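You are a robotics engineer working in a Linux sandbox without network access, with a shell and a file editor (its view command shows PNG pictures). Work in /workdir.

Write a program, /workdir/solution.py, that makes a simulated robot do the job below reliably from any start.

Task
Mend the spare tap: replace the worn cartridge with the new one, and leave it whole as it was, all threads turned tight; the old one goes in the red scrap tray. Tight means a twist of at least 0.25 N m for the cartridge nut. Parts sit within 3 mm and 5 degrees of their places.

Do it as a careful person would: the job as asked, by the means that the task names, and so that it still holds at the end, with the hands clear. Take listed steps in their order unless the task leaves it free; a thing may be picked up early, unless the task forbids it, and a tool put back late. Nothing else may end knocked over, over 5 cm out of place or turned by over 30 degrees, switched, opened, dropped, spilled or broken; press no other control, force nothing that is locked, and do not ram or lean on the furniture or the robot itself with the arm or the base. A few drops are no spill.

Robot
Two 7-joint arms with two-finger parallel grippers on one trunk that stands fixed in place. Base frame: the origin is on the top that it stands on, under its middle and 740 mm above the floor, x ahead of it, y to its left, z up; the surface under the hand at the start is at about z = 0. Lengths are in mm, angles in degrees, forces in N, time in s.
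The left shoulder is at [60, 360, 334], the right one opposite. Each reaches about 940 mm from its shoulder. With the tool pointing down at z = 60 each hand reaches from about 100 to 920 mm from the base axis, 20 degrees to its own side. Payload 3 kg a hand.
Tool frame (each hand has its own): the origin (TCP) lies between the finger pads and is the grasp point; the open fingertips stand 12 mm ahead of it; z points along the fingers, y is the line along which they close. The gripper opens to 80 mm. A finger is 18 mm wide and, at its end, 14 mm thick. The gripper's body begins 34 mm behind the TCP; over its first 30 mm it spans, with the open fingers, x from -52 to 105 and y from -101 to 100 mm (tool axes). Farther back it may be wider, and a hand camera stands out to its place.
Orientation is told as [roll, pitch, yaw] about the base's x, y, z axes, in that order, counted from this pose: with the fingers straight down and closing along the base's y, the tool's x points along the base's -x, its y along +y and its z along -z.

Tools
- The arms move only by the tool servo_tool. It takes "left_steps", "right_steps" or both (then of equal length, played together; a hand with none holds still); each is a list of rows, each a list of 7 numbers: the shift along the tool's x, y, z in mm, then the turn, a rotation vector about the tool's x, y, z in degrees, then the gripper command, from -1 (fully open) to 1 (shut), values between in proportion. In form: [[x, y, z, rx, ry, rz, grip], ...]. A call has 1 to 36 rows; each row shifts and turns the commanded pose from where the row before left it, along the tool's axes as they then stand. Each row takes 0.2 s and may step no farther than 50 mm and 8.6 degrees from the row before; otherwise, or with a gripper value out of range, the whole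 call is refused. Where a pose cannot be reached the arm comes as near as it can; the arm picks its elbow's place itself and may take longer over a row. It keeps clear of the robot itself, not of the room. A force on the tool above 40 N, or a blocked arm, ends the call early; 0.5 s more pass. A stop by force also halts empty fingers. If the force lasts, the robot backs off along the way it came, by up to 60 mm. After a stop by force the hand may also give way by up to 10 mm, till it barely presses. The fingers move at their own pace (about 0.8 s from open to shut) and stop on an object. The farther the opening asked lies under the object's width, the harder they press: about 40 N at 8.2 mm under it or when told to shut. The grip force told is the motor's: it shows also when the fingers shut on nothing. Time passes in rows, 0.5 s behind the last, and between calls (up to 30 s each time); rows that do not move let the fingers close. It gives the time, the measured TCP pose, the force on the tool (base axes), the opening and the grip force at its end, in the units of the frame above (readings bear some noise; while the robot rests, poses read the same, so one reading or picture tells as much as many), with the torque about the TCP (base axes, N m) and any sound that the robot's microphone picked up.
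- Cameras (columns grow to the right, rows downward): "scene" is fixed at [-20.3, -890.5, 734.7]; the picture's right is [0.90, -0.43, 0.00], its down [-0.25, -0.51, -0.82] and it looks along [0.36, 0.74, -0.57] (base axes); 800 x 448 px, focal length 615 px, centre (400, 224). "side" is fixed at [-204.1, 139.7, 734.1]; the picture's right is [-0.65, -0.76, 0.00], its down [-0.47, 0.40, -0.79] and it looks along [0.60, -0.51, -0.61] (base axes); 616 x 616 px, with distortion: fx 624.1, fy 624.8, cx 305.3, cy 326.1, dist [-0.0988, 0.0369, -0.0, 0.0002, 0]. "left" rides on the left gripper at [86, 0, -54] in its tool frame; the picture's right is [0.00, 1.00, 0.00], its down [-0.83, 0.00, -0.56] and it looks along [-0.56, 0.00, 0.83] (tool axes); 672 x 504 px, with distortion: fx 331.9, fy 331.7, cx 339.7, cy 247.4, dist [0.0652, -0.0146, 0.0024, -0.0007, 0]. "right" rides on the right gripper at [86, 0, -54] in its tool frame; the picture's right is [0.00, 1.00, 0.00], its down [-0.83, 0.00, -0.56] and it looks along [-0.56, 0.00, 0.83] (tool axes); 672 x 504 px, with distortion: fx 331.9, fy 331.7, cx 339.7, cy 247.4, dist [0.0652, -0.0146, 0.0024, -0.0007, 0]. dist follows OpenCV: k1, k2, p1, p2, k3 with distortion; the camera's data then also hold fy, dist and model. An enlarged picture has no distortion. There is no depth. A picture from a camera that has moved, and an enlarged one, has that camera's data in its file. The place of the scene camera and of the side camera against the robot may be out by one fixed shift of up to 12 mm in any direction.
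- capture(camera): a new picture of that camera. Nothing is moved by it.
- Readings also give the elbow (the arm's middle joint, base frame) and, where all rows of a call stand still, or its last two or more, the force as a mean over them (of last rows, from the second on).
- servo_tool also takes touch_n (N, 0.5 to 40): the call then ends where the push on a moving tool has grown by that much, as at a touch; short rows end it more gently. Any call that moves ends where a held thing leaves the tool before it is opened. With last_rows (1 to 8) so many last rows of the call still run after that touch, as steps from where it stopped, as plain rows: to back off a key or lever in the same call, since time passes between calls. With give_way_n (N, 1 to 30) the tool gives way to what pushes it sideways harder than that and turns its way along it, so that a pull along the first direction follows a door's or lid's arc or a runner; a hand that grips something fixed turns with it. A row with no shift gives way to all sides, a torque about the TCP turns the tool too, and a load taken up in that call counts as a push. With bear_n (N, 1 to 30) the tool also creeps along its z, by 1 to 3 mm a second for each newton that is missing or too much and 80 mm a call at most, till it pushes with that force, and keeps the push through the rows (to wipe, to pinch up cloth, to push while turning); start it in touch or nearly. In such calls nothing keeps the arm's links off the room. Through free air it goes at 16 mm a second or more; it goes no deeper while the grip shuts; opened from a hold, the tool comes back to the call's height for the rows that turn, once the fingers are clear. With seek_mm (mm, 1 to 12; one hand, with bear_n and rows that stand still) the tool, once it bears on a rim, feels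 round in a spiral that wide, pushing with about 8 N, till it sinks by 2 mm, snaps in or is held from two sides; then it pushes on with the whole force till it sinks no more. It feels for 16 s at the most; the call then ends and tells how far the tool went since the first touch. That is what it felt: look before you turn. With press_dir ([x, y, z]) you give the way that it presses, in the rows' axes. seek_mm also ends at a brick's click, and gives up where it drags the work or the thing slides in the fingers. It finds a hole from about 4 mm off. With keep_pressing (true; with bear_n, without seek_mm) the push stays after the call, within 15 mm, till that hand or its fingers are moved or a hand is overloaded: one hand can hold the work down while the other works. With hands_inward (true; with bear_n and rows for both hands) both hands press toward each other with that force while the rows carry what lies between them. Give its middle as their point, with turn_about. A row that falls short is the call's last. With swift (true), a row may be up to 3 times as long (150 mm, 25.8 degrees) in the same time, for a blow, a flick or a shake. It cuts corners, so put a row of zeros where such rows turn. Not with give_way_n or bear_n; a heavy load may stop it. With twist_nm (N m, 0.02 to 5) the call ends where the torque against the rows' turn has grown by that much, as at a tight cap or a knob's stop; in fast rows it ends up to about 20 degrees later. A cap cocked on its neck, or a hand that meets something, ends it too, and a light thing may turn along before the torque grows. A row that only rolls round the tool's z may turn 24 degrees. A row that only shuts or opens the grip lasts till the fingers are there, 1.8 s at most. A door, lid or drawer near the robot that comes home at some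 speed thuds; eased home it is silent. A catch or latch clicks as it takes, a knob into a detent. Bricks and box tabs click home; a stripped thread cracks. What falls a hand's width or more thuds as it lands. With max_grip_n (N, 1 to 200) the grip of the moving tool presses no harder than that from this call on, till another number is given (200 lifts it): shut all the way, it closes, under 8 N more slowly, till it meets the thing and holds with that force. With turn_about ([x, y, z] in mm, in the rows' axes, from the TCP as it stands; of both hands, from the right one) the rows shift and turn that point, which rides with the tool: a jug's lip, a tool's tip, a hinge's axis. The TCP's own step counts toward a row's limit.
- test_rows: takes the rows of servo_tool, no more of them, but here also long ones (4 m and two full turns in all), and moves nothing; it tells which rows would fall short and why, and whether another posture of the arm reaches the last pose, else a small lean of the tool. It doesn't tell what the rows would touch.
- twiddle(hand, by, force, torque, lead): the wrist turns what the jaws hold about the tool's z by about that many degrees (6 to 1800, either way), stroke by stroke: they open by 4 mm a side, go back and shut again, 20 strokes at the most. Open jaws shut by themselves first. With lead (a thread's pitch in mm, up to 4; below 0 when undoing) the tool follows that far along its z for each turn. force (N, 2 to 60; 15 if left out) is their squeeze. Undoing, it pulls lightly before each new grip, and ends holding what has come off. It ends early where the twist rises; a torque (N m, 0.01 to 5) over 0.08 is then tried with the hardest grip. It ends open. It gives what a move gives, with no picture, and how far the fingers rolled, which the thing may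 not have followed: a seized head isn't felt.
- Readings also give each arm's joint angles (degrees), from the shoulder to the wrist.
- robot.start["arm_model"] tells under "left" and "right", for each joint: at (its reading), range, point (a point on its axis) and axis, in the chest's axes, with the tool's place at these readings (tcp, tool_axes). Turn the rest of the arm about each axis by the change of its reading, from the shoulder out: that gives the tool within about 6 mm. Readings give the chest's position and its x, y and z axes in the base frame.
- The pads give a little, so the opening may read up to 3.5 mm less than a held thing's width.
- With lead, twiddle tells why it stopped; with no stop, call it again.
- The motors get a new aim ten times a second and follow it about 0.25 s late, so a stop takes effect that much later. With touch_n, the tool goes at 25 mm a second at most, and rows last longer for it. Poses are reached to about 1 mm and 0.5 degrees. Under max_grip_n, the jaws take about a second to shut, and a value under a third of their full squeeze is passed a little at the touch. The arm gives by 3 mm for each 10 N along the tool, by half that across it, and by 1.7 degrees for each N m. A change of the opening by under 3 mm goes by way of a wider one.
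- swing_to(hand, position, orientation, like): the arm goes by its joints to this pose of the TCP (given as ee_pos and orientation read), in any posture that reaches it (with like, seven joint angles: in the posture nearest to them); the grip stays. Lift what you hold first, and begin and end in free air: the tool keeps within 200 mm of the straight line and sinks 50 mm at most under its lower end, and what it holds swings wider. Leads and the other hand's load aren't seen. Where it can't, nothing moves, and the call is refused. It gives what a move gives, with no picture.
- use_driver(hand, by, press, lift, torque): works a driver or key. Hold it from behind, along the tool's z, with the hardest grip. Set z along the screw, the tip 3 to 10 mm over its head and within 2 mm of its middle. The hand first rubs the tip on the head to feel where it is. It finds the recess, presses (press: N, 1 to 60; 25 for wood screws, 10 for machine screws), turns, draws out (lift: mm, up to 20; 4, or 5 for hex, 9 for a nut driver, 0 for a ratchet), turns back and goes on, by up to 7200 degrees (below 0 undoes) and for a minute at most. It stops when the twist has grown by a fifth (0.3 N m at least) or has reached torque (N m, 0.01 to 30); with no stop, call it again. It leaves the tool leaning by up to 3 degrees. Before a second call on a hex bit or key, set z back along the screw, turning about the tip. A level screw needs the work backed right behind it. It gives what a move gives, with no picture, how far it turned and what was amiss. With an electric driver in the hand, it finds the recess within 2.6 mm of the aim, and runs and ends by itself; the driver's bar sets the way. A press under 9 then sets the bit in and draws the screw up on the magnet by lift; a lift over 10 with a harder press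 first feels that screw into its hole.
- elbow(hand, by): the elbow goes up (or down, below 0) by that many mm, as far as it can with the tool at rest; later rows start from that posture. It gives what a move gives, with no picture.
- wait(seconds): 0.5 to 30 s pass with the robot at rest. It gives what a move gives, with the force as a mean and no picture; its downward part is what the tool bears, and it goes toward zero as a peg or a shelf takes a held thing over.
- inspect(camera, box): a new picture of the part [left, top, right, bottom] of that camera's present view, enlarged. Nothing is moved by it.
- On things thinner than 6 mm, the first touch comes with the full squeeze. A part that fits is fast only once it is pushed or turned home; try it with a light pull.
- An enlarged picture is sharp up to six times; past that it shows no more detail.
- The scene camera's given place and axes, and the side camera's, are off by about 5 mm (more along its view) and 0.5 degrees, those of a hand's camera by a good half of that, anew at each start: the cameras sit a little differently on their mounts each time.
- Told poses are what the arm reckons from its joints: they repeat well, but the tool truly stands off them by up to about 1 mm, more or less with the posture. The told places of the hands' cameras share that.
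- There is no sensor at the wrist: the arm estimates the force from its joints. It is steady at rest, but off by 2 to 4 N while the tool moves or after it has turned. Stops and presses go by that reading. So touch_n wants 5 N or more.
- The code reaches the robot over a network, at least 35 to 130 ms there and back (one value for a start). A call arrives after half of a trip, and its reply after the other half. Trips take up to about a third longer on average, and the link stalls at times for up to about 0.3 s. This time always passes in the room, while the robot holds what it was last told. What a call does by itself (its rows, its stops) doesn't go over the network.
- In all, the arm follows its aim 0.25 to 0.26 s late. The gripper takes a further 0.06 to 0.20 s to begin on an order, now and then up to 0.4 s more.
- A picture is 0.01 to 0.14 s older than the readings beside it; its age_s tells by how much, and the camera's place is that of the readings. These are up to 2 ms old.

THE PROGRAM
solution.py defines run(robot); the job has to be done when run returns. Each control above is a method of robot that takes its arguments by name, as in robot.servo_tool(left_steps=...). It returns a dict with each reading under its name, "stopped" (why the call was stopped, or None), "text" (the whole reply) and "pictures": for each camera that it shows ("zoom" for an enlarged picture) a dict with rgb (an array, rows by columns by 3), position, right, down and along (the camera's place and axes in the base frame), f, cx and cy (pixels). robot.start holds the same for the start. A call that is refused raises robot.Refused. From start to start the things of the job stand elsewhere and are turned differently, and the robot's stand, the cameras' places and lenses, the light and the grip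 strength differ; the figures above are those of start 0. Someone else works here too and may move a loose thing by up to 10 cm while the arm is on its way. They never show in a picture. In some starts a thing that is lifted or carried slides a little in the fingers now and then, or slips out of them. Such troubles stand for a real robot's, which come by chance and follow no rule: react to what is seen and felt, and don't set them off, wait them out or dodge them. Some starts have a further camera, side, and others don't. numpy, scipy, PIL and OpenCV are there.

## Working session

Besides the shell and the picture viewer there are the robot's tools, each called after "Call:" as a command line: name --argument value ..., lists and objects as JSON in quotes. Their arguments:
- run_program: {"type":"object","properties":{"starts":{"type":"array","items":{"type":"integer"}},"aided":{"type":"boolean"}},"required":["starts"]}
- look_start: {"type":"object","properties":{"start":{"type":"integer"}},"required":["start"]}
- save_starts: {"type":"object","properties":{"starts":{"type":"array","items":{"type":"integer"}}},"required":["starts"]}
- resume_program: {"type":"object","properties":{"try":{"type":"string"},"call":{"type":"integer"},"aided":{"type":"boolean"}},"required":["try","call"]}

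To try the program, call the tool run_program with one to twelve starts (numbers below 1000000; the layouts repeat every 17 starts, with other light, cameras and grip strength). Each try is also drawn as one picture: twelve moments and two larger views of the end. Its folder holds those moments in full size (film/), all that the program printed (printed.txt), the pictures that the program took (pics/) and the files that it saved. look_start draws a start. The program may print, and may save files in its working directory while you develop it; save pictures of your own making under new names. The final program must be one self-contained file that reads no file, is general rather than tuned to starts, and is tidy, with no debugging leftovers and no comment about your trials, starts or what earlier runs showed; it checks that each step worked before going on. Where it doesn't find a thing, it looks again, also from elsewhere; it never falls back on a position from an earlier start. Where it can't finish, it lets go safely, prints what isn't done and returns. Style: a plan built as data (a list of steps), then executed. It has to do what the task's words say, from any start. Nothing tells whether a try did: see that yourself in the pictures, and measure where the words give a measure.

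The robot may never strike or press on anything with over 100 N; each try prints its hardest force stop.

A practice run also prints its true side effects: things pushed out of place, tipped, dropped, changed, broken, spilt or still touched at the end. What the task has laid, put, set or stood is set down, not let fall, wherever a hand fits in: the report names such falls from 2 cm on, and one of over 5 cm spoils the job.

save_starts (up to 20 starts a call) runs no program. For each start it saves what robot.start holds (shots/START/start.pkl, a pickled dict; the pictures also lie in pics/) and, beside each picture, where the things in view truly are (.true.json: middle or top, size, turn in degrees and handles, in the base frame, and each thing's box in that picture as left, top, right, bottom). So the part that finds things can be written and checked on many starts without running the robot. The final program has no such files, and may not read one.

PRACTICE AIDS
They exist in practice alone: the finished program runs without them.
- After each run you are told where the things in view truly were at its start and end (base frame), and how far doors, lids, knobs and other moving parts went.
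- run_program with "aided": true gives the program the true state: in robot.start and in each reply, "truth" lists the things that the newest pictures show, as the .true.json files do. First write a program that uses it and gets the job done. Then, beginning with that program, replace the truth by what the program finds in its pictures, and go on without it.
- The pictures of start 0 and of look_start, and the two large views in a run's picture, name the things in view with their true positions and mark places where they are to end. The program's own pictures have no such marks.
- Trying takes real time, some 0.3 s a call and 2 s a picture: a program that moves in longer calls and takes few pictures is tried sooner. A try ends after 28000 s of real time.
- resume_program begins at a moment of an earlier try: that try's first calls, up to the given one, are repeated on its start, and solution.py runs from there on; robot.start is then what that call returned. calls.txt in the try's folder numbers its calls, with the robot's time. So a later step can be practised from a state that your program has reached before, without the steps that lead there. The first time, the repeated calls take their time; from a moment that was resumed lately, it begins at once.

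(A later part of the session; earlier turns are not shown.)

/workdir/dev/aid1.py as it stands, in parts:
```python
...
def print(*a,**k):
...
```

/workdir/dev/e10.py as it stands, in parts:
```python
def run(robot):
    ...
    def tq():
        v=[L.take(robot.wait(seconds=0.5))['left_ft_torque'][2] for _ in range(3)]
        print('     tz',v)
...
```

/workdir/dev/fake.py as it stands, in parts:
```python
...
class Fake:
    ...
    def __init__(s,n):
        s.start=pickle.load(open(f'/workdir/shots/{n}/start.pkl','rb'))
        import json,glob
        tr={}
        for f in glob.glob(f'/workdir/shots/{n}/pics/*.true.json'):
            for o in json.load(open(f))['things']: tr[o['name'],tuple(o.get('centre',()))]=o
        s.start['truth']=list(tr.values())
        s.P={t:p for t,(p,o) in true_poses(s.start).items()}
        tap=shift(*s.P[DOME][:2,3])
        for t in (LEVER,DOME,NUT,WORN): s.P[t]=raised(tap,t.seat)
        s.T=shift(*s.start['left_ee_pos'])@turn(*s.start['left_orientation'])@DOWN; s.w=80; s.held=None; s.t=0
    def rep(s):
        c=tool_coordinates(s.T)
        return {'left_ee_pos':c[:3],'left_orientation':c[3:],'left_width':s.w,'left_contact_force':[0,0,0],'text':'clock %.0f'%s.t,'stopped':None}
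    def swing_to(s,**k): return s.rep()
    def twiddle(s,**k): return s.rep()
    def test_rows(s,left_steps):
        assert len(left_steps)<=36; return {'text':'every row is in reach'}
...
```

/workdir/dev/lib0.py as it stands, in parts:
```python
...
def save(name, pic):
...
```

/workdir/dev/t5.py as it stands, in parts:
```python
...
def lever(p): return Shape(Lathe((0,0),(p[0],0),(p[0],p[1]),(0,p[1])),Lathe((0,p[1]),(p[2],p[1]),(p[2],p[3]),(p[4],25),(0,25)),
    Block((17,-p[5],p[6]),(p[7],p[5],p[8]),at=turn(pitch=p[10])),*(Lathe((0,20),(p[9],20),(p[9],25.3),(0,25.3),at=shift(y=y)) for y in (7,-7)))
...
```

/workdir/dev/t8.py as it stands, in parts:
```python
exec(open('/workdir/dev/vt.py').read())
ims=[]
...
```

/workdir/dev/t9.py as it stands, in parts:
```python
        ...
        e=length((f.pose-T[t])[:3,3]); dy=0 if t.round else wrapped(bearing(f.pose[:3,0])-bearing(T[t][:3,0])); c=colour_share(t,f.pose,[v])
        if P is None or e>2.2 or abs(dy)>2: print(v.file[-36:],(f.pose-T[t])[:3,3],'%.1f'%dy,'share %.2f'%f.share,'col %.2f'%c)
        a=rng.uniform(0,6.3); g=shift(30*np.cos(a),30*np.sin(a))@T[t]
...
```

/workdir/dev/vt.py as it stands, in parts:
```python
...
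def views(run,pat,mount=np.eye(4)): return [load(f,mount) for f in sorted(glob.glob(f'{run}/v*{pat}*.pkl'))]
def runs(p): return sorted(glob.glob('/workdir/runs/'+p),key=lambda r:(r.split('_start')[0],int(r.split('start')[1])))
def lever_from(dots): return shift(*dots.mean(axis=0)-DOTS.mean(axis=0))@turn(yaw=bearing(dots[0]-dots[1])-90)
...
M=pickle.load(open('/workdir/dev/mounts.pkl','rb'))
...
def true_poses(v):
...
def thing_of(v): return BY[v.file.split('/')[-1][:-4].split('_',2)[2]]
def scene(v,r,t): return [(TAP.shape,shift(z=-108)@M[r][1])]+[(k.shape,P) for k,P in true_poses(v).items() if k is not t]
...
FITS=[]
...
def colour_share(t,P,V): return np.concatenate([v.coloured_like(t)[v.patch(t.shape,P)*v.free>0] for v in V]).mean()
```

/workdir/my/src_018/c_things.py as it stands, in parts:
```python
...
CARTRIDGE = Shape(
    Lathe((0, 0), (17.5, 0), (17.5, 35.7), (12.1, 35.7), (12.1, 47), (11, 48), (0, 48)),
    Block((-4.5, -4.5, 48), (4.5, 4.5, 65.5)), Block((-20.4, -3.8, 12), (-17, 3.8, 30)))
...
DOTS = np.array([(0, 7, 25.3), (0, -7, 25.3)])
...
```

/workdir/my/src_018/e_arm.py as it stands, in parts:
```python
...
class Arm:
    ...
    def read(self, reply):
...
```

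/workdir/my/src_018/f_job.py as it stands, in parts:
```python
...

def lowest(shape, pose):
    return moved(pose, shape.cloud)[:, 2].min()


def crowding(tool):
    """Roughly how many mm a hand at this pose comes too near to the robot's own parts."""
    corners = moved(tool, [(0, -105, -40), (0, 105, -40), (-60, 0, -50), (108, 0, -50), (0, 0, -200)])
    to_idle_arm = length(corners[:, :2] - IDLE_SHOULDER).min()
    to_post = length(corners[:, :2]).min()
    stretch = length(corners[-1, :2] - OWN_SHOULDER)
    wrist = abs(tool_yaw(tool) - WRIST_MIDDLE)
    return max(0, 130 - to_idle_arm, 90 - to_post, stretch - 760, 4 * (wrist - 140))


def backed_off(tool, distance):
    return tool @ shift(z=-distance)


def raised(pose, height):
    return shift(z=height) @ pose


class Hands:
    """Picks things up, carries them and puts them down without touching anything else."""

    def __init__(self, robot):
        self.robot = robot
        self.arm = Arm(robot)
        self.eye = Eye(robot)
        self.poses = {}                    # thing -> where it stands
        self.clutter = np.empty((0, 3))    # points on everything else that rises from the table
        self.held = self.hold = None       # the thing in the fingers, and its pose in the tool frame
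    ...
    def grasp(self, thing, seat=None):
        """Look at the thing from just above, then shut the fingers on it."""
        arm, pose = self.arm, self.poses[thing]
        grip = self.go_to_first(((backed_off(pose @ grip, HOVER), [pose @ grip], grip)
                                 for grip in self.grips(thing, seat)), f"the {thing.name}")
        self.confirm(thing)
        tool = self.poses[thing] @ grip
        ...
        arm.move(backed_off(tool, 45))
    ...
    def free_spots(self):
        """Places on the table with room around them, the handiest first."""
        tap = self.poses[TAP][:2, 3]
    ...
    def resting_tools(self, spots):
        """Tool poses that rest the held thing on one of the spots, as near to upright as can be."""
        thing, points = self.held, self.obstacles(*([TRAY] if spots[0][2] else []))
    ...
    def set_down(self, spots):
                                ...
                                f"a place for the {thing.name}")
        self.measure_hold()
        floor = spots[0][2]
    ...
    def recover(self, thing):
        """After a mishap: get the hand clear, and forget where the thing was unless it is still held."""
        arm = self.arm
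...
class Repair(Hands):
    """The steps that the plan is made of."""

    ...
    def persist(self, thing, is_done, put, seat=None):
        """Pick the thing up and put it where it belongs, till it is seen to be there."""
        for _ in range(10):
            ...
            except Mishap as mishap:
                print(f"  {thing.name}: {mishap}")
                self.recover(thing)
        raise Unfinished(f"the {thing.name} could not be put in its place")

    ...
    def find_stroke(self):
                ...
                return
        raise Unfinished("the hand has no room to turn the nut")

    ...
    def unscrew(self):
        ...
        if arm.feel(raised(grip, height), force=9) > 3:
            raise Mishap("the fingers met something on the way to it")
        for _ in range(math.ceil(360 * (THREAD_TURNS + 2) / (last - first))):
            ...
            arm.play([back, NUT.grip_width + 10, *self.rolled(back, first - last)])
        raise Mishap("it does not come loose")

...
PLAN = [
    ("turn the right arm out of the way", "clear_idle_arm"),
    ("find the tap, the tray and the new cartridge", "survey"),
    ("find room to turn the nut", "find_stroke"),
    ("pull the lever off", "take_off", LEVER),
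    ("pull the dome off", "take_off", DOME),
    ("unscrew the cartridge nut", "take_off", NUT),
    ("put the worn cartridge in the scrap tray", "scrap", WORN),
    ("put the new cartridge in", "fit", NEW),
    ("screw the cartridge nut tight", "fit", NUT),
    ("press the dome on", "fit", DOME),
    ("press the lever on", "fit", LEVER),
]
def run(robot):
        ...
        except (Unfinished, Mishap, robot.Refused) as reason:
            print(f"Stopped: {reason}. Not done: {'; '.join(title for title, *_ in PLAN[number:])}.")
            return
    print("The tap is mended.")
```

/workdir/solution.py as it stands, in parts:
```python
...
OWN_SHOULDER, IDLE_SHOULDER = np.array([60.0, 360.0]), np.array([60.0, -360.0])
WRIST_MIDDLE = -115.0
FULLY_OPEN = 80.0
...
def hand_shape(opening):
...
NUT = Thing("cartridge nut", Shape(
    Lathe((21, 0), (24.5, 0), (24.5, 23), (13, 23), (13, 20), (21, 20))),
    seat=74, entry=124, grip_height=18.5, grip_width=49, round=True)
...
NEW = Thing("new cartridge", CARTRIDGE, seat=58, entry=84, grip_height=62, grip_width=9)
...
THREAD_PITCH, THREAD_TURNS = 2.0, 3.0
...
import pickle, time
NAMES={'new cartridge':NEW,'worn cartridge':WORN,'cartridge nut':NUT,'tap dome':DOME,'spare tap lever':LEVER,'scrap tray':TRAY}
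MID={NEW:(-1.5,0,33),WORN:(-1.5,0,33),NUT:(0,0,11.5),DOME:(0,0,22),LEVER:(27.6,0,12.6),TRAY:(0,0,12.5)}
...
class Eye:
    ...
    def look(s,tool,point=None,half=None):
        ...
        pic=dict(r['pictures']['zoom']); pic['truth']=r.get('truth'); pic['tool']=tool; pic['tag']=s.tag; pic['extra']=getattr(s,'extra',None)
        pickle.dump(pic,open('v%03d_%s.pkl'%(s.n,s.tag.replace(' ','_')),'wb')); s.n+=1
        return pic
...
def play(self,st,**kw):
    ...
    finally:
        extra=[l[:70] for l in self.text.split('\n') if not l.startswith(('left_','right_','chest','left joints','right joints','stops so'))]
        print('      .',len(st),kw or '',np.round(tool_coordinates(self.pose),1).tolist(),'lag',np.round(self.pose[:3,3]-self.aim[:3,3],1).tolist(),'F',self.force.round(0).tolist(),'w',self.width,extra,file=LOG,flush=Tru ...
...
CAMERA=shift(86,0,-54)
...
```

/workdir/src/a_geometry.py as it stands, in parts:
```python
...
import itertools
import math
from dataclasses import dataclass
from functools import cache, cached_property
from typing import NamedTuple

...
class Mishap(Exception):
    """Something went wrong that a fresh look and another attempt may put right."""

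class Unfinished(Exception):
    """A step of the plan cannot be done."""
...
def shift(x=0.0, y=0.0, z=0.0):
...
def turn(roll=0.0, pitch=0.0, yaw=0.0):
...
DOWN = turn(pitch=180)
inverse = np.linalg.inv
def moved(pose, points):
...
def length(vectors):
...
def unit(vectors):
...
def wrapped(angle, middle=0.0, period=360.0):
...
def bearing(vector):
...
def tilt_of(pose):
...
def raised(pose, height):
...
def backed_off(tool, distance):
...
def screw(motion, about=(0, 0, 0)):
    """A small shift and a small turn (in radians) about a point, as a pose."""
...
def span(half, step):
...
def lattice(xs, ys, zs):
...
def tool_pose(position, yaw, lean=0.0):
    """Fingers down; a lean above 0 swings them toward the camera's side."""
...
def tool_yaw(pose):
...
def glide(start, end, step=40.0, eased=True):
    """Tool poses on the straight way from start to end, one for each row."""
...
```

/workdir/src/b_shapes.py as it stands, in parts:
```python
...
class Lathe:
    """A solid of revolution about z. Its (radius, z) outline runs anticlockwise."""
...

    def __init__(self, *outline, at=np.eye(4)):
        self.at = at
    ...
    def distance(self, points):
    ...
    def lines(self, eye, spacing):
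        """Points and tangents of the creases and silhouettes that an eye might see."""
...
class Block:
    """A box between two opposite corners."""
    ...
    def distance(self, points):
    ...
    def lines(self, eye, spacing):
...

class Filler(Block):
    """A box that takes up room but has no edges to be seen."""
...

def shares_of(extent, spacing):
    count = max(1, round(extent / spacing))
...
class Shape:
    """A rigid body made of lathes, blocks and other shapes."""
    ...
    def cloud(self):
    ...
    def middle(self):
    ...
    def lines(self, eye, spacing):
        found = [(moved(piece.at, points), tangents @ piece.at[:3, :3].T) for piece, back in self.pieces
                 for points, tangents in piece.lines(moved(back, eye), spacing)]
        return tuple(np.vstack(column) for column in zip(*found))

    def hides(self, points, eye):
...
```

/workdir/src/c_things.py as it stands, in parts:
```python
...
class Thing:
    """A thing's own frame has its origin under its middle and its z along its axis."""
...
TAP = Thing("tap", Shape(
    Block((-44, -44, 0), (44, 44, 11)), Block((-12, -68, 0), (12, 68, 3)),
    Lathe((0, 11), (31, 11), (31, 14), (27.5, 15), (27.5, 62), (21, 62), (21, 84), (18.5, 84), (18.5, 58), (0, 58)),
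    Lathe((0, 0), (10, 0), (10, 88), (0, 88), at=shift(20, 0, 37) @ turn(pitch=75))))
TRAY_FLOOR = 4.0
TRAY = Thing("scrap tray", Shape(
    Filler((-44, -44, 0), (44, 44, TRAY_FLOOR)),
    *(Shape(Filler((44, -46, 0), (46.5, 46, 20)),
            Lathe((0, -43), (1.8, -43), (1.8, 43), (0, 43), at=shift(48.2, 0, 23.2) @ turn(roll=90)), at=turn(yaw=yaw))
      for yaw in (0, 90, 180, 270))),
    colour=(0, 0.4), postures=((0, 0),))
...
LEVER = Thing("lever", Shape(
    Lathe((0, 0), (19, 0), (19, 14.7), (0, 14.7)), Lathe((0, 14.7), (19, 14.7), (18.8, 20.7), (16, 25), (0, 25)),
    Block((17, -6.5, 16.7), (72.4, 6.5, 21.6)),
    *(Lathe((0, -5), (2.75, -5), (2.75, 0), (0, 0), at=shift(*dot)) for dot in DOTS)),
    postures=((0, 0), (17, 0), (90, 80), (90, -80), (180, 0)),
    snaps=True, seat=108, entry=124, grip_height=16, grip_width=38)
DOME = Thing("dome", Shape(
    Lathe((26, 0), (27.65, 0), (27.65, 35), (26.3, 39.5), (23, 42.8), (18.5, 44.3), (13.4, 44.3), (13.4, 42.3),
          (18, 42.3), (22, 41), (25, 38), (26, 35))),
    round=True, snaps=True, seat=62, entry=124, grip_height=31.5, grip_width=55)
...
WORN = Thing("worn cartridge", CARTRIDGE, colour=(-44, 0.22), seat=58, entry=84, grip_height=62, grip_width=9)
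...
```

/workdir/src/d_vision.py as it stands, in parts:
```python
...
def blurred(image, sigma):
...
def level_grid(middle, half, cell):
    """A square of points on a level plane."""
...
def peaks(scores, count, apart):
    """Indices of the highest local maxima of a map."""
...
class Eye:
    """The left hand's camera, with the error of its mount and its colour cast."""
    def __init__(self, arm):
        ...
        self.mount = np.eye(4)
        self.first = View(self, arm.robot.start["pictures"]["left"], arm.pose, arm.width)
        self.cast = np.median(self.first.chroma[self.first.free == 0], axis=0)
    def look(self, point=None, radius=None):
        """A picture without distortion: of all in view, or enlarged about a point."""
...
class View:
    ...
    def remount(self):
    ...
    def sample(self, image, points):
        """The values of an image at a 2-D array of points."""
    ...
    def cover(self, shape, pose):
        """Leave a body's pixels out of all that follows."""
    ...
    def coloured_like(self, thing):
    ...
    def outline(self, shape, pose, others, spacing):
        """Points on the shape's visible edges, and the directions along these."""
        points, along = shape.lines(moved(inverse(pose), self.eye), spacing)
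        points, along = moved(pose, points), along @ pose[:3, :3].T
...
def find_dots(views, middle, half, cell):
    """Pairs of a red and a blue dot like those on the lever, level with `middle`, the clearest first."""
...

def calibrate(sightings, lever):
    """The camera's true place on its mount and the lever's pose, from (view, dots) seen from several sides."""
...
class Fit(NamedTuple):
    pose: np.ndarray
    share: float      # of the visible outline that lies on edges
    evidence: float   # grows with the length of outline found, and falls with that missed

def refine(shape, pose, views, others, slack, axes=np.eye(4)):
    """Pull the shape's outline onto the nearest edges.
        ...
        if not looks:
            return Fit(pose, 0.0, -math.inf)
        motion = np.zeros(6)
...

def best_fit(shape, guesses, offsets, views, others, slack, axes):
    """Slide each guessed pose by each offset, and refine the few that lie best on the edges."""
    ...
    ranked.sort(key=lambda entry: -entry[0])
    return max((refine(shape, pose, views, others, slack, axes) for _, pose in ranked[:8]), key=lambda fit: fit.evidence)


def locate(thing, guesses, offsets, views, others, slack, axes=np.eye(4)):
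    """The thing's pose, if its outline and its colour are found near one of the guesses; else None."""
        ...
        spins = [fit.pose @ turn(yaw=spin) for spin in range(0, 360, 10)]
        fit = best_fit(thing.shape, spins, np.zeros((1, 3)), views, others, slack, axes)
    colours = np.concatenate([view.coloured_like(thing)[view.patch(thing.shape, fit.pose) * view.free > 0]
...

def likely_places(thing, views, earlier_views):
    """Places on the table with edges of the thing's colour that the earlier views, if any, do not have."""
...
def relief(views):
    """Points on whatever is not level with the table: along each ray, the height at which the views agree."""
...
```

```bash
cd /workdir && python3 - <<'E'
s=open('src/b_shapes.py').read()
s=s.replace('''        found = [(moved(piece.at, points), tangents @ piece.at[:3, :3].T) for piece, back in self.pieces
                 for points, tangents in piece.lines(moved(back, eye), spacing)]
        return tuple(np.vstack(column) for column in zip(*found))
''','''        return [(moved(piece.at, points), tangents @ piece.at[:3, :3].T) for piece, back in self.pieces
                for points, tangents in piece.lines(moved(back, eye), spacing)]
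''')
open('src/b_shapes.py','w').write(s)
s=open('src/d_vision.py').read()
s=s.replace("points, along = shape.lines(moved(inverse(pose), self.eye), spacing)","points, along = map(np.vstack, zip(*shape.lines(moved(inverse(pose), self.eye), spacing)))")
open('src/d_vision.py','w').write(s)
E
cat > dev/t10.py <<'E'
exec(open('/workdir/dev/vt.py').read())
rng=np.random.default_rng(0); R={}
for r in runs('018*'):
    m,l=M[r]
    for v in views(r,'hold',m):
        t=thing_of(v); T=true_poses(v); tool=v.tool
        if t not in T: continue
        h=v.p['extra']['hold']; t0=time.time()
        h0=shift(rng.uniform(-8,8),0,rng.uniform(-8,4))@turn(pitch=rng.uniform(-25,25))@h@turn(yaw=rng.uniform(-15,15)+(90*rng.integers(4) if t.shape is CARTRIDGE else 0))
        P=locate(t,[tool@turn(pitch=p)@h0 for p in span(40,8)],lattice(span(15,1.5),[0],span(15,1.5)+5)@tool[:3,:3].T,[v],[],(3,1,3,1.5,6,5),tool); f=FITS[-1]; dt=time.time()-t0
        e=length((f.pose-T[t])[:3,3]); dy=0 if t.round else wrapped(bearing(f.pose[:3,0])-bearing(T[t][:3,0])); c=colour_share(t,f.pose,[v])
        if P is None or e>2. or abs(dy)>2 or tilt_of(f.pose)>1.5: print(v.file[-36:],(f.pose-T[t])[:3,3],'%.1f'%dy,'tilt %.1f'%tilt_of(f.pose),'share %.2f'%f.share,'col %.2f'%c)
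        R.setdefault(t.name,[]).append((f.share,e,abs(dy),c,dt))
for k,x in R.items(): print(k,len(x),np.min(x,0),np.max(x,0))
E
python3 dev/t8.py > my/a.txt 2>&1 & python3 dev/t10.py; wait; cat my/a.txt
```

```text
/runs/018_start0/v009_hold_lever.pkl [-0.02  1.86 -1.15] 75.0 tilt 0.7 share 0.58 col 0.99
r/runs/018_start0/v012_hold_dome.pkl [ 4.43  3.81 -0.  ] 0.0 tilt 16.9 share 0.85 col 1.00
8_start0/v022_hold_new_cartridge.pkl [-0.33 -0.52 -0.24] -2.5 tilt 0.8 share 0.89 col 0.54
8_start0/v023_hold_new_cartridge.pkl [-0.23 -0.26 -0.98] -2.6 tilt 0.7 share 0.89 col 0.53
8_start0/v025_hold_new_cartridge.pkl [-0.1  -0.8   0.02] -3.5 tilt 1.1 share 0.88 col 0.52
8_start0/v027_hold_new_cartridge.pkl [ 0.28 -0.24 -0.73] -3.2 tilt 0.9 share 0.88 col 0.53
8_start0/v028_hold_new_cartridge.pkl [-0.78 -0.83 -0.38] -3.4 tilt 0.9 share 0.87 col 0.53
/runs/018_start0/v037_hold_lever.pkl [-0.68  1.59 -1.61] -0.6 tilt 0.1 share 0.81 col 0.99
/runs/018_start2/v010_hold_lever.pkl [0.62 0.54 0.38] -0.2 tilt 1.7 share 0.84 col 0.99
8_start2/v016_hold_cartridge_nut.pkl [-0.49  2.   -0.28] 0.0 tilt 0.6 share 0.92 col 0.98
_start2/v019_hold_worn_cartridge.pkl [-0.48  0.46  0.9 ] -94.3 tilt 1.1 share 0.86 col 0.59
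/runs/018_start5/v010_hold_lever.pkl [-0.67 -0.07  0.21] -0.5 tilt 1.9 share 0.83 col 0.99
_start5/v019_hold_worn_cartridge.pkl [-0.37 -0.51  0.63] -3.0 tilt 1.0 share 0.89 col 0.63
8_start5/v027_hold_new_cartridge.pkl [-1.66 -0.23  1.07] -2.6 tilt 0.9 share 0.91 col 0.57
8_start7/v020_hold_new_cartridge.pkl [ 0.94 -0.59  1.31] -12.2 tilt 0.9 share 0.86 col 0.57
start10/v017_hold_worn_cartridge.pkl [ 0.06 -0.7   0.65] 94.9 tilt 0.8 share 0.83 col 0.51
lever 13 [0.58 0.55 0.   0.9  0.8 ] [ 0.86  2.36 74.97  0.99  1.12]
dome 12 [0.72 0.43 0.   0.99 0.28] [0.91 5.84 0.   1.   0.52]
cartridge nut 10 [0.86 0.34 0.   0.89 0.27] [0.93 2.08 0.   0.99 0.41]
worn cartridge 5 [0.83 0.89 0.18 0.51 0.69] [ 0.9   1.62 94.88  0.63  0.73]
new cartridge 12 [0.86 0.46 0.16 0.46 0.66] [ 0.94  1.98 12.16  0.58  0.97]
_start0 [ 0.02 -0.02] [[23], (array([ 0.74, -0.93]), 3.4, 0.43, 3.7), [5]] 3 1.3s
_start2 [ 0.02 -0.09] [[27], (array([ 0.15, -0.82]), -0.6, 0.52, 3.5), [9]] 1 1.2s
_start3 [ 0.   -0.05] [[27], (array([-1.53, -1.14]), -2.1, 0.51, 3.7), [3]] 4 1.2s
_start4 [-0.01 -0.06] [[26], (array([ 2.01, -0.59]), -0.1, 0.55, 3.5), [9, 350]] 3 1.0s
_start5 [ 0.02 -0.07] [[24], (array([-1.35, -0.59]), -0.1, 0.53, 3.4), [5]] 1 0.8s
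_start7 [ 0.01 -0.1 ] [[29], (array([ 1.82, -0.26]), 4.0, 0.42, 3.5), [5]] 2 0.8s
_start9 [ 0.   -0.08] [[28], (array([-0.06, -1.82]), 0.1, 0.48, 3.6), [12]] 1 0.8s
start10 [ 0.   -0.07] [[19], (array([1.46, 1.19]), 0.4, 0.47, 3.6), [6]] 1 0.7s
start13 [ 0.04 -0.07] [[28], (array([-0.4 ,  0.06]), 0.3, 0.5, 3.5), [5, 482, 472, 543]] 3 0.9s
start14 [-0.09 -0.  ] [[18], (array([-2.28, -0.82]), -1.0, 0.45, 3.6), [9]] 1 0.8s
start15 [ 0.02 -0.08] [[26], (array([3.03, 1.92]), -0.2, 0.56, 3.4), [2]] 4 0.8s
start16 [ 0.04 -0.1 ] [[28], (array([3.47, 1.02]), 1.3, 0.48, 3.5), [4, 568]] 1 0.7s
```

```bash
cd /workdir && python3 - <<'E'
s=open('src/c_things.py').read()
s=s.replace('Lathe((0, -43), (1.8, -43), (1.8, 43), (0, 43), at=shift(48.2, 0, 23.2) @ turn(roll=90))','Lathe((0, -43), (0.2, -43), (0.2, 43), (0, 43), at=shift(50.2, 0, 23.2) @ turn(roll=90))')
open('src/c_things.py','w').write(s)
E
cat > dev/t11.py <<'E'
exec(open('/workdir/dev/vt.py').read())
ims=[]
for r in runs('018*'):
    m,l=M[r]
    for v in views(r,'worn',m)[1:]:
        T=true_poses(v); t=TRAY
        if WORN not in T: continue
        v.cover(WORN.shape,T[WORN]); t0=time.time()
        P=locate(t,[shift(20,-30)@T[t]],lattice(span(100,2.5),span(100,2.5),[0]),[v],scene(v,r,t),(3,3,0,0,0,8)); f=FITS[-1]
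        print(v.file[-36:],(f.pose-T[t])[:2,3],'%.1f'%wrapped(bearing(f.pose[:3,0])-bearing(T[t][:3,0]),0,90),'%.2f'%f.share,'%.1fs'%(time.time()-t0))
E
python3 dev/t8.py > my/a.txt 2>&1 & python3 dev/t11.py; wait; cat my/a.txt
```

```text
_start0/v018_hold_worn_cartridge.pkl [21.92 -0.26] -0.1 0.51 0.7s
art0/v019_confirm_worn_cartridge.pkl [1.79 0.38] 0.1 0.68 0.8s
_start2/v019_hold_worn_cartridge.pkl [21.28  7.08] -0.7 0.83 0.6s
art2/v020_confirm_worn_cartridge.pkl [0.52 0.72] -0.0 0.83 0.8s
_start5/v019_hold_worn_cartridge.pkl [0.07 1.14] 0.4 0.87 0.7s
art5/v020_confirm_worn_cartridge.pkl [0.21 1.12] 0.4 0.89 1.2s
_start7/v017_hold_worn_cartridge.pkl [ 1.36 -0.78] 0.0 0.90 0.7s
art7/v018_confirm_worn_cartridge.pkl [ 1.32 -0.91] -0.0 0.70 0.8s
start10/v017_hold_worn_cartridge.pkl [-6.42 -3.45] 0.2 0.70 0.7s
rt10/v018_confirm_worn_cartridge.pkl [-0.08 -0.35] 0.3 0.75 0.9s
_start0 [ 0.02 -0.02] [[23], (array([-2.46, -2.59]), -0.0, 0.64, 3.4), [5]] 3 1.0s
_start2 [ 0.02 -0.09] [[27], (array([-0.24, -2.33]), -0.0, 0.59, 3.4), [9]] 1 0.8s
_start3 [ 0.   -0.05] [[26], (array([-3.03,  1.5 ]), 0.6, 0.66, 3.3), [3]] 4 0.9s
_start4 [-0.01 -0.06] [[26], (array([-2.21, -1.74]), -0.2, 0.63, 3.4), [9, 350]] 3 0.9s
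_start5 [ 0.02 -0.07] [[22], (array([-1.02, -2.22]), 2.4, 0.5, 3.4), [5]] 1 0.9s
_start7 [ 0.01 -0.1 ] [[29], (array([1.29, 0.03]), -5.8, 0.43, 3.5), [5]] 2 0.9s
_start9 [ 0.   -0.08] [[27], (array([-2.4 , -1.48]), 0.4, 0.7, 3.4), [12]] 1 0.8s
start10 [ 0.   -0.07] [[17], (array([-3.89,  1.28]), 0.2, 0.64, 3.3), [6]] 1 1.0s
start13 [ 0.04 -0.07] [[28], (array([ 1.51, -3.29]), 0.4, 0.54, 3.2), [5, 482, 472, 543]] 3 0.9s
start14 [-0.09 -0.  ] [[18], (array([-2.74, -2.67]), -0.0, 0.62, 3.4), [9]] 1 1.0s
start15 [ 0.02 -0.08] [[25], (array([0.84, 0.86]), -4.6, 0.43, 3.3), [2]] 4 0.9s
start16 [ 0.04 -0.1 ] [[27], (array([ 4.55, -2.56]), 0.6, 0.56, 3.4), [4, 568]] 1 0.9s
```

```bash
cd /workdir && python3 - <<'E'
s=open('src/b_shapes.py').read()
a=s.index('class Filler'); b=s.index('def shares_of(')
s=s[:a]+s[b:]
open('src/b_shapes.py','w').write(s)
s=open('src/c_things.py').read()
a=s.index('TRAY = Thing'); b=s.index('DOTS = ')
s=s[:a]+'''TRAY = Thing("scrap tray", Shape(
    Block((-50, -50, 0), (50, 50, TRAY_FLOOR)),
    *(Block((46, -50, 0), (50, 50, 25), at=turn(yaw=yaw)) for yaw in (0, 90, 180, 270))),
    colour=(0, 0.35))
'''+s[b:]
open('src/c_things.py','w').write(s)
s=open('src/d_vision.py').read()
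s=s.replace('''def likely_places(''','''def find_tray(views, middle, half):
    """The pose of the square that holds the most of the tray's colour, if it holds enough; else None."""
    cell = 2.0
    grid = level_grid((*middle[:2], TRAY.shape.middle[2]), half, cell)
    votes = np.mean([view.sample((2 * view.coloured_like(TRAY) - 1) * view.free, grid) for view in views], axis=0)
    found = [(0.3, None)]
    for yaw in range(0, 90, 5):
        square = TRAY.shape.distance(moved(turn(yaw=-yaw), level_grid((0, 0, 1), 72, cell))) < 0
        scores = blurred(cv2.filter2D(votes, -1, square / square.sum(), borderType=cv2.BORDER_CONSTANT), 2)
        found += [(scores[peak], shift(*grid[peak][:2]) @ turn(yaw=yaw)) for peak in peaks(scores, 1, 1)]
    return max(found, key=lambda entry: entry[0])[1]


def likely_places(''')
open('src/d_vision.py','w').write(s)
E
cat > dev/t11.py <<'E'
exec(open('/workdir/dev/vt.py').read())
def rep(P,Q): return None if P is None else ((P-Q)[:2,3],round(wrapped(bearing(P[:3,0])-bearing(Q[:3,0]),0,90)))
for r in runs('018*'):
    m,l=M[r]; S=views(r,'survey',m); Q=true_poses(S[0])[TRAY]; t0=time.time(); o=[rep(find_tray(S,(250,-150),400),Q),round(time.time()-t0,1)]
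    for v in views(r,'worn',m)[1:]:
        T=true_poses(v)
        if WORN not in T: continue
        v.cover(WORN.shape,T[WORN]); o.append(rep(find_tray([v],Q[:2,3],180),Q))
    sc=[]
    whole=Shape(*(Shape(t.shape,at=shift(z=t.seat)) for t in (TAP,DOME,LEVER)))
    S=views(r,'survey')
    for d in find_dots(S,(250,-150,133.3),300,1.0):
        P=raised(lever_from(d),-108); f=[refine(whole,P,[v],[],(3,3,3,0,0,8)).share for v in S]; sc.append((round(length(P[:2,3]-l[:2,3])),round(bearing(P[:3,0])),round(float(np.mean(f)),2)))
    print(r[-7:],o,sc)
E
python3 dev/t11.py
```

```text
_start0 [(array([2., 0.]), 2), 0.3, (array([-10.,   0.]), 2), (array([-4.,  0.]), 2)] [(3, -1, 0.66), (183, 49, 0.15), (127, 135, 0.12)]
_start2 [(array([2., 1.]), 2), 0.3, (array([-10.,   0.]), 2), (array([-4.,  2.]), 2)] [(1, 0, 0.68)]
_start3 [(array([3., 0.]), 0), 0.3] [(2, 0, 0.68), (153, -37, 0.15), (120, -146, 0.2), (69, 131, 0.2)]
_start4 [(array([0., 2.]), 1), 0.3] [(2, 0, 0.63), (132, 39, 0.14)]
_start5 [(array([-1.,  2.]), -2), 0.3, (array([ 0., -6.]), 3), (array([ 0., -6.]), 3)] [(6, 0, 0.65)]
_start7 [(array([ 4., -1.]), 0), 0.3, (array([ 8., -6.]), 0), (array([ 4., -4.]), 0)] [(5, 0, 0.68)]
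_start9 [(array([3., 0.]), 1), 0.3] [(3, 0, 0.64)]
start10 [(array([ 2., -1.]), -2), 0.3, (array([6., 0.]), -2), (array([4., 0.]), -2)] [(2, 0, 0.63), (150, -174, 0.19)]
start13 [(array([0., 1.]), 0), 0.3] [(4, -1, 0.6), (112, 141, 0.1)]
start14 [(array([1., 1.]), 2), 0.3] [(3, 0, 0.63), (57, 130, 0.24)]
start15 [(array([2., 1.]), -2), 0.3] [(3, 0, 0.66), (104, 141, 0.14), (164, 51, 0.14), (170, 96, 0.16)]
start16 [(array([2., 1.]), 1), 0.3] [(2, -1, 0.63), (167, 40, 0.14)]
```

```bash
cd /workdir && python3 - <<'E'
s=open('src/b_shapes.py').read()
s=s.rstrip('\n')+'''


def lowest(shape, pose):
    return moved(pose, shape.cloud)[:, 2].min()


def mismatch(shape, pose, other_pose):
    return length(moved(pose, shape.cloud) - moved(other_pose, shape.cloud)).max()


def clearance(shape, pose, points):
    near = points[length(points - moved(pose, shape.middle)) < shape.radius + 30]
    return shape.distance(moved(inverse(pose), near)).min(initial=30.0)


def has_room(shape, pose, others):
    """Whether a body at this pose would keep out of the table and the other bodies."""
    points = moved(pose, shape.cloud[::3])
    depths = np.min([points[:, 2] + 2] + [body.distance(moved(inverse(at), points)) for body, at in others], axis=0)
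    return np.mean(depths < -3) < 0.05


def settled(shape, pose, floor):
    """How a body comes to rest on a floor from this pose: upright, on its side or upside down."""
    axis = unit(np.cross(pose[:3, 2], (0, 0, 1))) * math.radians(wrapped(tilt_of(pose), period=90))
    pose = screw([0, 0, 0, *axis], moved(pose, shape.middle)) @ pose
    return raised(pose, floor - lowest(shape, pose))


'''
open('src/b_shapes.py','w').write(s)
s=open('src/d_vision.py').read()
s=s.replace('''    return max((refine(shape, pose, views, others, slack, axes) for _, pose in ranked[:8]), key=lambda fit: fit.evidence)
''','''    poses = itertools.islice((pose for _, pose in ranked if has_room(shape, pose, others)), 8)
    return max((refine(shape, pose, views, others, slack, axes) for pose in poses),
               key=lambda fit: fit.evidence, default=Fit(guesses[0]))
''').replace("return Fit(pose, 0.0, -math.inf)","return Fit(pose)").replace('''    share: float      # of the visible outline that lies on edges
    evidence: float   # grows''','''    share: float = 0.0            # of the visible outline that lies on edges
    evidence: float = -math.inf   # grows''').replace("spins, np.zeros((1, 3)), views","spins, lattice(*[span(1.5, 1.5)] * 3) * np.sign(slack[:3]), views")
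open('src/d_vision.py','w').write(s)
E
cat > src/e_arm.py <<'E'
# ---------------------------------------------------------------- moving

OPEN_SPACE = np.array([330.0, -100.0])


class Arm:
    """The left arm. `aim` is the pose that it was last told, `pose` the one it reads."""

    def __init__(self, robot):
        self.robot = robot
        self.sounds = []
        self.read(robot.start)
        self.aim, self.readings = self.pose, 1
        self.opening = min(self.width, FULLY_OPEN)

    def read(self, reply):
        self.pose = shift(*reply["left_ee_pos"]) @ turn(*reply["left_orientation"]) @ DOWN
        self.width = reply["left_width"]
        for heard in re.findall(r"^heard:.*", reply["text"], re.MULTILINE):
            self.sounds += re.findall("snap|pop", heard)

    def rows(self, stations):
        """Rows through the stations, each a tool pose or a new opening of the fingers."""
        rows, aim, opening = [], self.aim, self.opening
        for station in stations:
            step = np.eye(4)
            if np.isscalar(station):
                opening = min(station, FULLY_OPEN)
            else:
                step, aim = inverse(aim) @ station, station
            motion = [*step[:3, 3], *Rotation.from_matrix(step[:3, :3]).as_rotvec(degrees=True)]
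            rows.append([round(float(v), 4) for v in (*motion, 1 - 2 * opening / FULLY_OPEN)])
        return rows, aim, opening

    def play(self, stations, **options):
        """Go through the stations. Gives why the robot stopped early, or None."""
        for first in range(0, len(stations), 36):
            rows, self.aim, self.opening = self.rows(stations[first:first + 36])
            reply = self.robot.servo_tool(left_steps=rows, **options)
            self.read(reply)
            fell_short = "out of reach" in reply["text"]
            if fell_short or reply["stopped"]:
                self.aim, self.readings = self.pose, 0
                if fell_short:
                    raise Mishap("the arm fell short of its aim")
                return reply["stopped"]
        return None

    def reaches(self, way):
        """Whether the arm can go through these poses without meeting the robot."""
        stations = []
        for start, end in zip([self.aim, *way], way):
            stations += glide(start, end, eased=False)[::-6][::-1]
        try:
            return "short" not in self.robot.test_rows(left_steps=self.rows(stations)[0])["text"]
        except self.robot.Refused:
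            return False

    def move(self, *way, step=40.0):
        """Go through free air. A stop leaves the aim uncertain, so it is averaged with the readings since."""
        stop = self.play([pose for start, end in zip([self.aim, *way], way) for pose in glide(start, end, step)])
        if stop:
            raise Mishap(stop)
        self.readings = min(self.readings + 1, 4)
        self.aim = shift(*(self.pose - self.aim)[:3, 3] / self.readings) @ self.aim

    def feel(self, target, force, step=4.0):
        """Creep toward the target till something resists. Gives the way that is left."""
        left = math.inf
        for _ in range(4):
            stop = self.play(glide(self.aim, target, step, eased=False), touch_n=force)
            before, left = left, length((target - self.pose)[:3, 3])
            if not stop or before - left < 1.0 or left < 1.5 or self.width < 2:
                break
        return left

    def fingers(self, opening):
        self.play([opening])


def crowding(tool):
    """Roughly how many mm a hand at this pose comes too near to the robot's own parts or limits."""
    corners = moved(tool, [(0, -105, -40), (0, 105, -40), (-60, 0, -50), (108, 0, -50)])[:, :2]
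    wrist = moved(tool, (0, 0, -210))[:2]
    return max(0, 130 - length(corners - IDLE_SHOULDER).min(), 165 - length(wrist - IDLE_SHOULDER),
               90 - length(corners).min(), length(wrist - OWN_SHOULDER) - 750,
               4 * (abs(tool_yaw(tool) - WRIST_MIDDLE) - 145))


def easiest_yaw(point):
    """The yaw that turns the hand's narrow side to the idle arm."""
    return wrapped(bearing(IDLE_SHOULDER - point[:2]), WRIST_MIDDLE)


def toward_open_space(tool, distance):
    way = OPEN_SPACE - tool[:2, 3]
    return shift(*unit(way) * min(distance, length(way))) @ tool


class Bench:
    """Knows where everything is, and takes the hand past it."""

    def __init__(self, robot):
        self.robot = robot
        self.arm = Arm(robot)
        self.poses = {}                    # thing -> where it stands
        self.clutter = np.empty((0, 3))    # points on everything else that rises from the table
        self.held = self.hold = None       # the thing in the fingers, and its pose in the tool frame

    def bodies(self, *apart_from):
        return [(thing.shape, pose) for thing, pose in self.poses.items() if thing not in apart_from]

    def obstacles(self, *apart_from):
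        return np.vstack([self.clutter] + [moved(pose, shape.cloud) for shape, pose in self.bodies(*apart_from)])

    def seat_of(self, thing):
        return raised(self.poses[TAP], thing.seat)

    def on_tap(self, pose):
        return length((pose - self.poses[TAP])[:2, 3]) < 30 and pose[2, 3] > 45

    def is_clear(self, way, margin):
        points = self.obstacles()
        riders = [(hand_shape(FULLY_OPEN), np.eye(4))]
        if self.held:
            riders = [(hand_shape(self.held.grip_width), np.eye(4)), (self.held.shape, self.hold)]
        return all(min(clearance(shape, tool @ at, points), lowest(shape, tool @ at)) > margin
                   for start, end in zip(way, way[1:]) for tool in glide(start, end, 15, eased=False)
                   for shape, at in riders)

    def way_to(self, target, *onward):
        """A way up, across and down to the target from which the arm can go onward, or None."""
        start = self.arm.aim
        if not self.is_clear([raised(target, 45), target], 3):
            return None
        for detour in (0, 130):
            for height in np.arange(min(start[2, 3], target[2, 3]), 420, 15):
                first, last = (raised(end, max(0, height - end[2, 3])) for end in (start, target))
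                way = [first, *(toward_open_space(end, detour) for end in (first, last) if detour), last]
                if self.is_clear(way, 14):
                    if self.arm.reaches([*way, target, *onward]):
                        return [*way, target]
                    break
        return None

    def go_to_first(self, choices, what, tries=40):
        """Each choice is (target, poses onward from it, result). Goes to the first that can be done."""
        for target, onward, result in itertools.islice(choices, tries):
            way = self.way_to(target, *onward)
            if way:
                self.arm.move(*way)
                return result
        raise Mishap(f"the arm finds no way to {what}")


E
cat > src/f_look.py <<'E'
# ---------------------------------------------------------------- looking for things

# The camera's x and y high above the bench, and the hand's yaw there.
LOOKOUTS = [(250, -150, 0), (400, -190, -180), (300, 80, 0), (480, -20, -180)]


def overhead(x, y, yaw):
    tool = tool_pose((0, 0, 0), yaw, lean=28)
    return shift(*(x, y, 450) - moved(tool, CAMERA)) @ tool


def attitudes(thing, most_tilt):
    for tilt, spin in thing.postures:
        count = max(1, round(22 * math.sin(math.radians(tilt)))) if thing.postures is ANY_TILT else 24
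        for yaw in np.arange(count) * 360 / count if tilt <= most_tilt else ():
            yield turn(pitch=tilt, yaw=yaw) @ turn(yaw=spin)


class Scout(Bench):
    """Finds the things, and keeps track of them."""

    def __init__(self, robot):
        super().__init__(robot)
        self.eye = Eye(self.arm)
        self.first_views = {}   # lookout -> what it showed before anything was touched

    def view_from(self, tools, *detail):
        """A list with the view from the first of these tool poses that can be reached, or an empty one."""
        choices = ((tool, [], None) for tool in tools if crowding(tool) < 10 and self.is_clear([tool, tool], 20))
        for tool, _, _ in itertools.islice(choices, 8):
            way = self.way_to(tool)
            if way:
                self.arm.move(*way)
                view = self.eye.look(*detail)
                if self.held:
                    view.cover(self.held.shape, view.tool @ self.hold)
                return [view]
        return []

    def overview(self, x, y, yaw):
        return [view for dx, dy in ((60, 0), (0, 60), (-50, 0), (0, -60))
                for view in self.view_from([overhead(x + dx, y + dy, yaw)])]

    def look_around(self, point, radius, stations):
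        """Close views of a point; each station is a turn from the easiest yaw and a height above it."""
        views = []
        for angle, height in stations:
            tools = (toward_open_space(tool_pose(point + (0, 0, height + rise), easiest_yaw(point) + share * angle), aside)
                     for share in (1, 0.75, 0.5) for aside in (0, 35, 70) for rise in (0, 45, 90))
            views += self.view_from(tools, point, radius)
        return views

    def find_tap(self):
        """Look down on the bench from two sides at least; the tap is known by its lever's dots and its outline."""
        whole = Shape(*(Shape(thing.shape, at=shift(z=thing.seat)) for thing in (TAP, DOME, LEVER)))
        found = [(0.4, None)]
        for lookout in LOOKOUTS:
            views = self.overview(*lookout)
            if len(views) < 3:
                continue
            self.first_views[lookout] = views
            for red, blue in find_dots(views, (*lookout[:2], LEVER.seat + DOTS[0, 2]), 300, 1.0)[:6]:
                pose = shift(*(red + blue)[:2] / 2) @ turn(yaw=bearing(red - blue) - 90)
                found.append((np.median([refine(whole, pose, [view], [], (3, 3, 3, 0, 0, 8)).share for view in views]), pose))
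            pose = max(found, key=lambda entry: entry[0])[1]
            if pose is not None and len(self.first_views) > 1:
                return self.note_tap(pose)
        raise Unfinished("the tap is not to be seen")

    def note_tap(self, pose):
        self.poses.update({thing: raised(pose, thing.seat) for thing in (TAP, WORN, NUT, DOME, LEVER)})

    def measure_tap(self):
        """Seeing the lever's dots from all round gives both the tap's place and the camera's own error."""
        top = moved(self.poses[LEVER], DOTS.mean(axis=0))
        far_views = [view for views in self.first_views.values() for view in views]
        far, near = ([(view, dots) for view in views for dots in find_dots([view], top, 22, 0.2)[:1]]
                     for views in (far_views, []))
        for stations in (((115, 110), (55, 60), (0, 130), (-55, 60), (-110, 90)), ((-85, 70), (-25, 90), (85, 70))):
            near += [(view, dots) for view in self.look_around(top, 55, stations)
                     for dots in find_dots([view], top, 22, 0.2)[:1]]
            if len(near) >= 4:
                break
        else:
            raise Unfinished("the lever's dots cannot be made out from close by")
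        self.eye.mount, lever = calibrate(far + near, self.poses[LEVER])
        self.note_tap(raised(lever, -lever[2, 3]))
        for view in far_views:
            view.remount()

    def map_bench(self):
        """Find the tray and the new cartridge; all else that stands up is clutter."""
        self.clutter = np.vstack([relief(views) for views in self.first_views.values()])
        self.thin_clutter()
        for thing in (TRAY, NEW):
            if not any(self.pick_out(thing, lookout, views) for lookout, views in self.first_views.items()):
                self.search(thing)
            self.thin_clutter()

    def thin_clutter(self):
        points = self.clutter[(length(self.clutter[:, :2] - IDLE_SHOULDER) > 150) & (length(self.clutter[:, :2]) > 100)]
        for shape, pose in self.bodies():
            points = points[shape.distance(moved(inverse(pose), points)) > 25]
        self.clutter = points

    def search(self, thing, near=None):
        """Find a thing anew: near a place, else from the lookouts or on the tap."""
        if near is not None and self.examine(thing, near):
            return
        for lookout in LOOKOUTS + LOOKOUTS[:2]:
            views = self.overview(*lookout)
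            for view, other in itertools.product(views, set(self.poses) - {TAP, TRAY}):
                view.cover(other.shape, self.poses[other])
            if views and self.pick_out(thing, lookout, views):
                return
            if thing is not TRAY and lookout == LOOKOUTS[0] and self.examine(thing, self.poses[TAP][:3, 3]):
                return
        raise Unfinished(f"the {thing.name} is not to be seen")

    def pick_out(self, thing, lookout, views):
        """Whether the thing is found at any of the places that these views from a lookout point to."""
        if thing is TRAY:
            return self.note(TRAY, find_tray(views, lookout, 400))
        earlier = [] if thing is NEW else self.first_views.get(lookout, [])
        return any(self.examine(thing, place)
                   for place in likely_places(thing, views, earlier if len(earlier) == len(views) else []))

    def examine(self, thing, place):
        """Whether close views from three sides show the thing, in any attitude, about this place."""
        shape, tap = thing.shape, self.poses[TAP]
        if length(place[:2] - tap[:2, 3]) < 35:
            middle = moved(tap, (0, 0, 115))
            guesses = [self.seat_of(thing) @ attitude for attitude in attitudes(thing, 50)]
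            offsets = lattice(span(12, 3), span(12, 3), np.arange(0, thing.entry - thing.seat + 6, 3))
        else:
            middle = np.array([*place[:2], 20])
            guesses = [shift(*middle[:2] - moved(attitude, shape.middle)[:2], -lowest(shape, attitude)) @ attitude
                       for attitude in attitudes(thing, 180)]
            offsets = lattice(span(36, 3), span(36, 3), (0, 4, 9))
        views = self.look_around(middle, shape.radius + 45, ((100, 70), (0, 70), (-100, 70)))
        if len(views) < 2:
            return False
        pose = locate(thing, guesses, offsets, views, self.bodies(thing), (3, 3, 3, 8, 8, 8))
        if pose is not None:
            rests = (settled(shape, pose, floor) for floor in (0, TRAY_FLOOR, thing.seat))
            rest = min(rests, key=lambda rest: mismatch(shape, rest, pose))
            pose = rest if mismatch(shape, rest, pose) < 3.5 else pose
        return self.note(thing, pose)

    def note(self, thing, pose):
        self.poses.pop(thing, None)
        if pose is not None:
            self.poses[thing] = pose
        return pose is not None

    def confirm(self, thing):
        """Look at a thing from where the hand is, and put its place right."""
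        pose = self.poses[thing]
        view = self.eye.look(moved(pose, thing.shape.middle), thing.shape.radius + 25)
        offsets = lattice(span(12, 1.5), span(12, 1.5), [0])
        if not self.note(thing, locate(thing, [pose], offsets, [view], self.bodies(thing), (3, 3, 0, 0, 0, 8))):
            raise Mishap("it is not where it was expected")

    def check_bench(self):
        """Glance over the loose things, and look for any that is no longer in its place."""
        loose = [thing for thing, pose in self.poses.items() if thing is not TAP and not self.on_tap(pose)]
        places = np.array([self.poses[thing][:3, 3] for thing in loose])
        middle = (places.min(axis=0) + places.max(axis=0)) / 2
        tools = (toward_open_space(overhead(*middle[:2], yaw), aside) for aside in (0, 60, 120) for yaw in (-45, -90, 0))
        for view in self.view_from(tools, middle, length(places - middle).max() + 90):
            for thing in loose:
                if not self.still_there(thing, view):
                    print(f"  {thing.name}: it is not seen in its place")
                    del self.poses[thing]
        for thing, place in zip(loose, places):
            if thing not in self.poses:
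                self.search(thing, None if thing is TRAY else place)

    def still_there(self, thing, view):
        pose = self.poses[thing]
        if thing is TRAY:
            seen = find_tray([view], pose[:2, 3], 150)
            return seen is not None and length((seen - pose)[:2, 3]) < 14
        return refine(thing.shape, pose, [view], self.bodies(thing), (2, 2, 0, 0, 0, 3)).share > 0.42

    def measure_hold(self):
        """See how the held thing sits in the fingers. Gives the view, with the thing covered, or None."""
        thing, view = self.held, self.eye.look()
        tool = view.tool
        guesses = [tool @ turn(pitch=pitch) @ self.hold @ turn(yaw=spin)
                   for pitch in span(48, 8) for spin in (span(12, 12) if thing is LEVER else [0])]
        offsets = lattice(span(15, 1.5), [0], span(15, 1.5) + 4.5) @ tool[:3, :3].T
        pose = locate(thing, guesses, offsets, [view], [], (3, 1, 3, 1.5, 6, 5), tool)
        if pose is None:
            return None
        unslid = tool @ self.hold
        unslid = unslid @ turn(yaw=bearing((inverse(unslid) @ pose)[:3, 0]))
        if mismatch(thing.shape, unslid, pose) < 3:
            pose = refine(thing.shape, unslid, [view], [], (2, 2, 0.3, 0.15, 0.15, 4), unslid).pose
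        self.hold = inverse(tool) @ pose
        self.square_up_stem()
        view.cover(thing.shape, pose)
        return view

    def square_up_stem(self):
        """A cartridge that is held by the flats of its stem lies square to the fingers."""
        if self.held.shape is CARTRIDGE and self.arm.width < self.held.grip_width + 0.5:
            self.hold = self.hold @ turn(yaw=wrapped(bearing(self.hold[1, :2]), period=90))


E
python3 - <<'E'
s=open('/workdir/src/f_look.py').read()
s=s.replace('''        choices = ((tool, [], None) for tool in tools if crowding(tool) < 10 and self.is_clear([tool, tool], 20))
        for tool, _, _ in itertools.islice(choices, 8):
''','''        for tool in itertools.islice((tool for tool in tools if crowding(tool) < 10 and self.is_clear([tool, tool], 20)), 8):
''').replace('''        far, near = ([(view, dots) for view in views for dots in find_dots([view], top, 22, 0.2)[:1]]
                     for views in (far_views, []))
''','''
        def sightings(views):
            return [(view, dots) for view in views for dots in find_dots([view], top, 22, 0.2)[:1]]

        near = []
''').replace('''            near += [(view, dots) for view in self.look_around(top, 55, stations)
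                     for dots in find_dots([view], top, 22, 0.2)[:1]]
''','''            near += sightings(self.look_around(top, 55, stations))
''').replace('calibrate(far + near,','calibrate(sightings(far_views) + near,')
open('/workdir/src/f_look.py','w').write(s)
s=open('/workdir/src/a_geometry.py').read()
s=s.replace('import math\n','import math\nimport re\nfrom contextlib import suppress\n')
open('/workdir/src/a_geometry.py','w').write(s)
E
rm src/f_job.py
cat > src/g_hands.py <<'E'
# ---------------------------------------------------------------- handling

HOVER = 70.0   # how far behind its grip the hand stops to look


def opening_for(thing):
    return min(thing.grip_width + 20, FULLY_OPEN)


class Hands(Scout):
    """Picks things up and puts them down without touching anything else."""

    def grips(self, thing, drawback):
        """Tool poses in the thing's frame, the best first; `drawback` is the caller's own cost of each."""
        pose, points = self.poses[thing], self.obstacles(thing)
        hand, ranked = hand_shape(opening_for(thing)), []
        for yaw, lean in itertools.product(range(0, 360, 15), range(-180, 180, 5)):
            grip = tool_pose((0, 0, thing.grip_height), yaw, lean)
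            tool = pose @ grip
            slant = 180 - tilt_of(tool)
            if slant > 58 or abs(tool[2, 1]) > 0.3 or (lean % 15 and tilt_of(pose) < 45):
                continue
            cost = abs(lean) + 0.3 * slant + 1.5 * crowding(tool) + 0.04 * abs(tool_yaw(tool) - tool_yaw(self.arm.aim))
            if thing.shape is CARTRIDGE:
                cost += min(4 * abs(wrapped(yaw, period=90)), 75)
            ranked.append((cost + drawback(grip), grip))
        ranked.sort(key=lambda entry: entry[0])
        for first in range(0, len(ranked), 40):
            batch = []
            for cost, grip in ranked[first:first + 40]:
                gap = min(clearance(hand, backed_off(pose @ grip, back), points) for back in (0, 20, 45))
                if min(gap, lowest(hand, pose @ grip), clearance(hand, grip, thing.shape.cloud)) > 1.5:
                    batch.append((cost + 1.2 * max(0, 12 - gap), grip))
            yield from (grip for _, grip in sorted(batch, key=lambda entry: entry[0]))

    def lift_needed(self, thing, pose):
        return max(thing.entry + 18 - lowest(thing.shape, pose), 10) if self.on_tap(pose) else 30

    def grasp(self, thing, drawback):
        """Look at the thing from just above, then shut the fingers on it."""
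        arm, pose = self.arm, self.poses[thing]
        rise = self.lift_needed(thing, pose)
        tool = self.go_to_first(((backed_off(pose @ grip, HOVER), [pose @ grip, raised(pose @ grip, rise)], pose @ grip)
                                 for grip in self.grips(thing, drawback)), "it")
        self.confirm(thing)
        seen = self.poses[thing]
        twist = 0 if thing.round else bearing((inverse(pose) @ seen)[:3, 0])
        if thing.shape is CARTRIDGE:
            seen = seen @ turn(yaw=wrapped(twist, period=90) - twist)
        if mismatch(thing.shape, pose, seen) > 5:
            raise Misplaced("it has shifted")
        tool = seen @ inverse(pose) @ tool
        arm.fingers(opening_for(thing))
        arm.move(backed_off(tool, 50), step=20)
        if arm.feel(tool, force=9) > 3:
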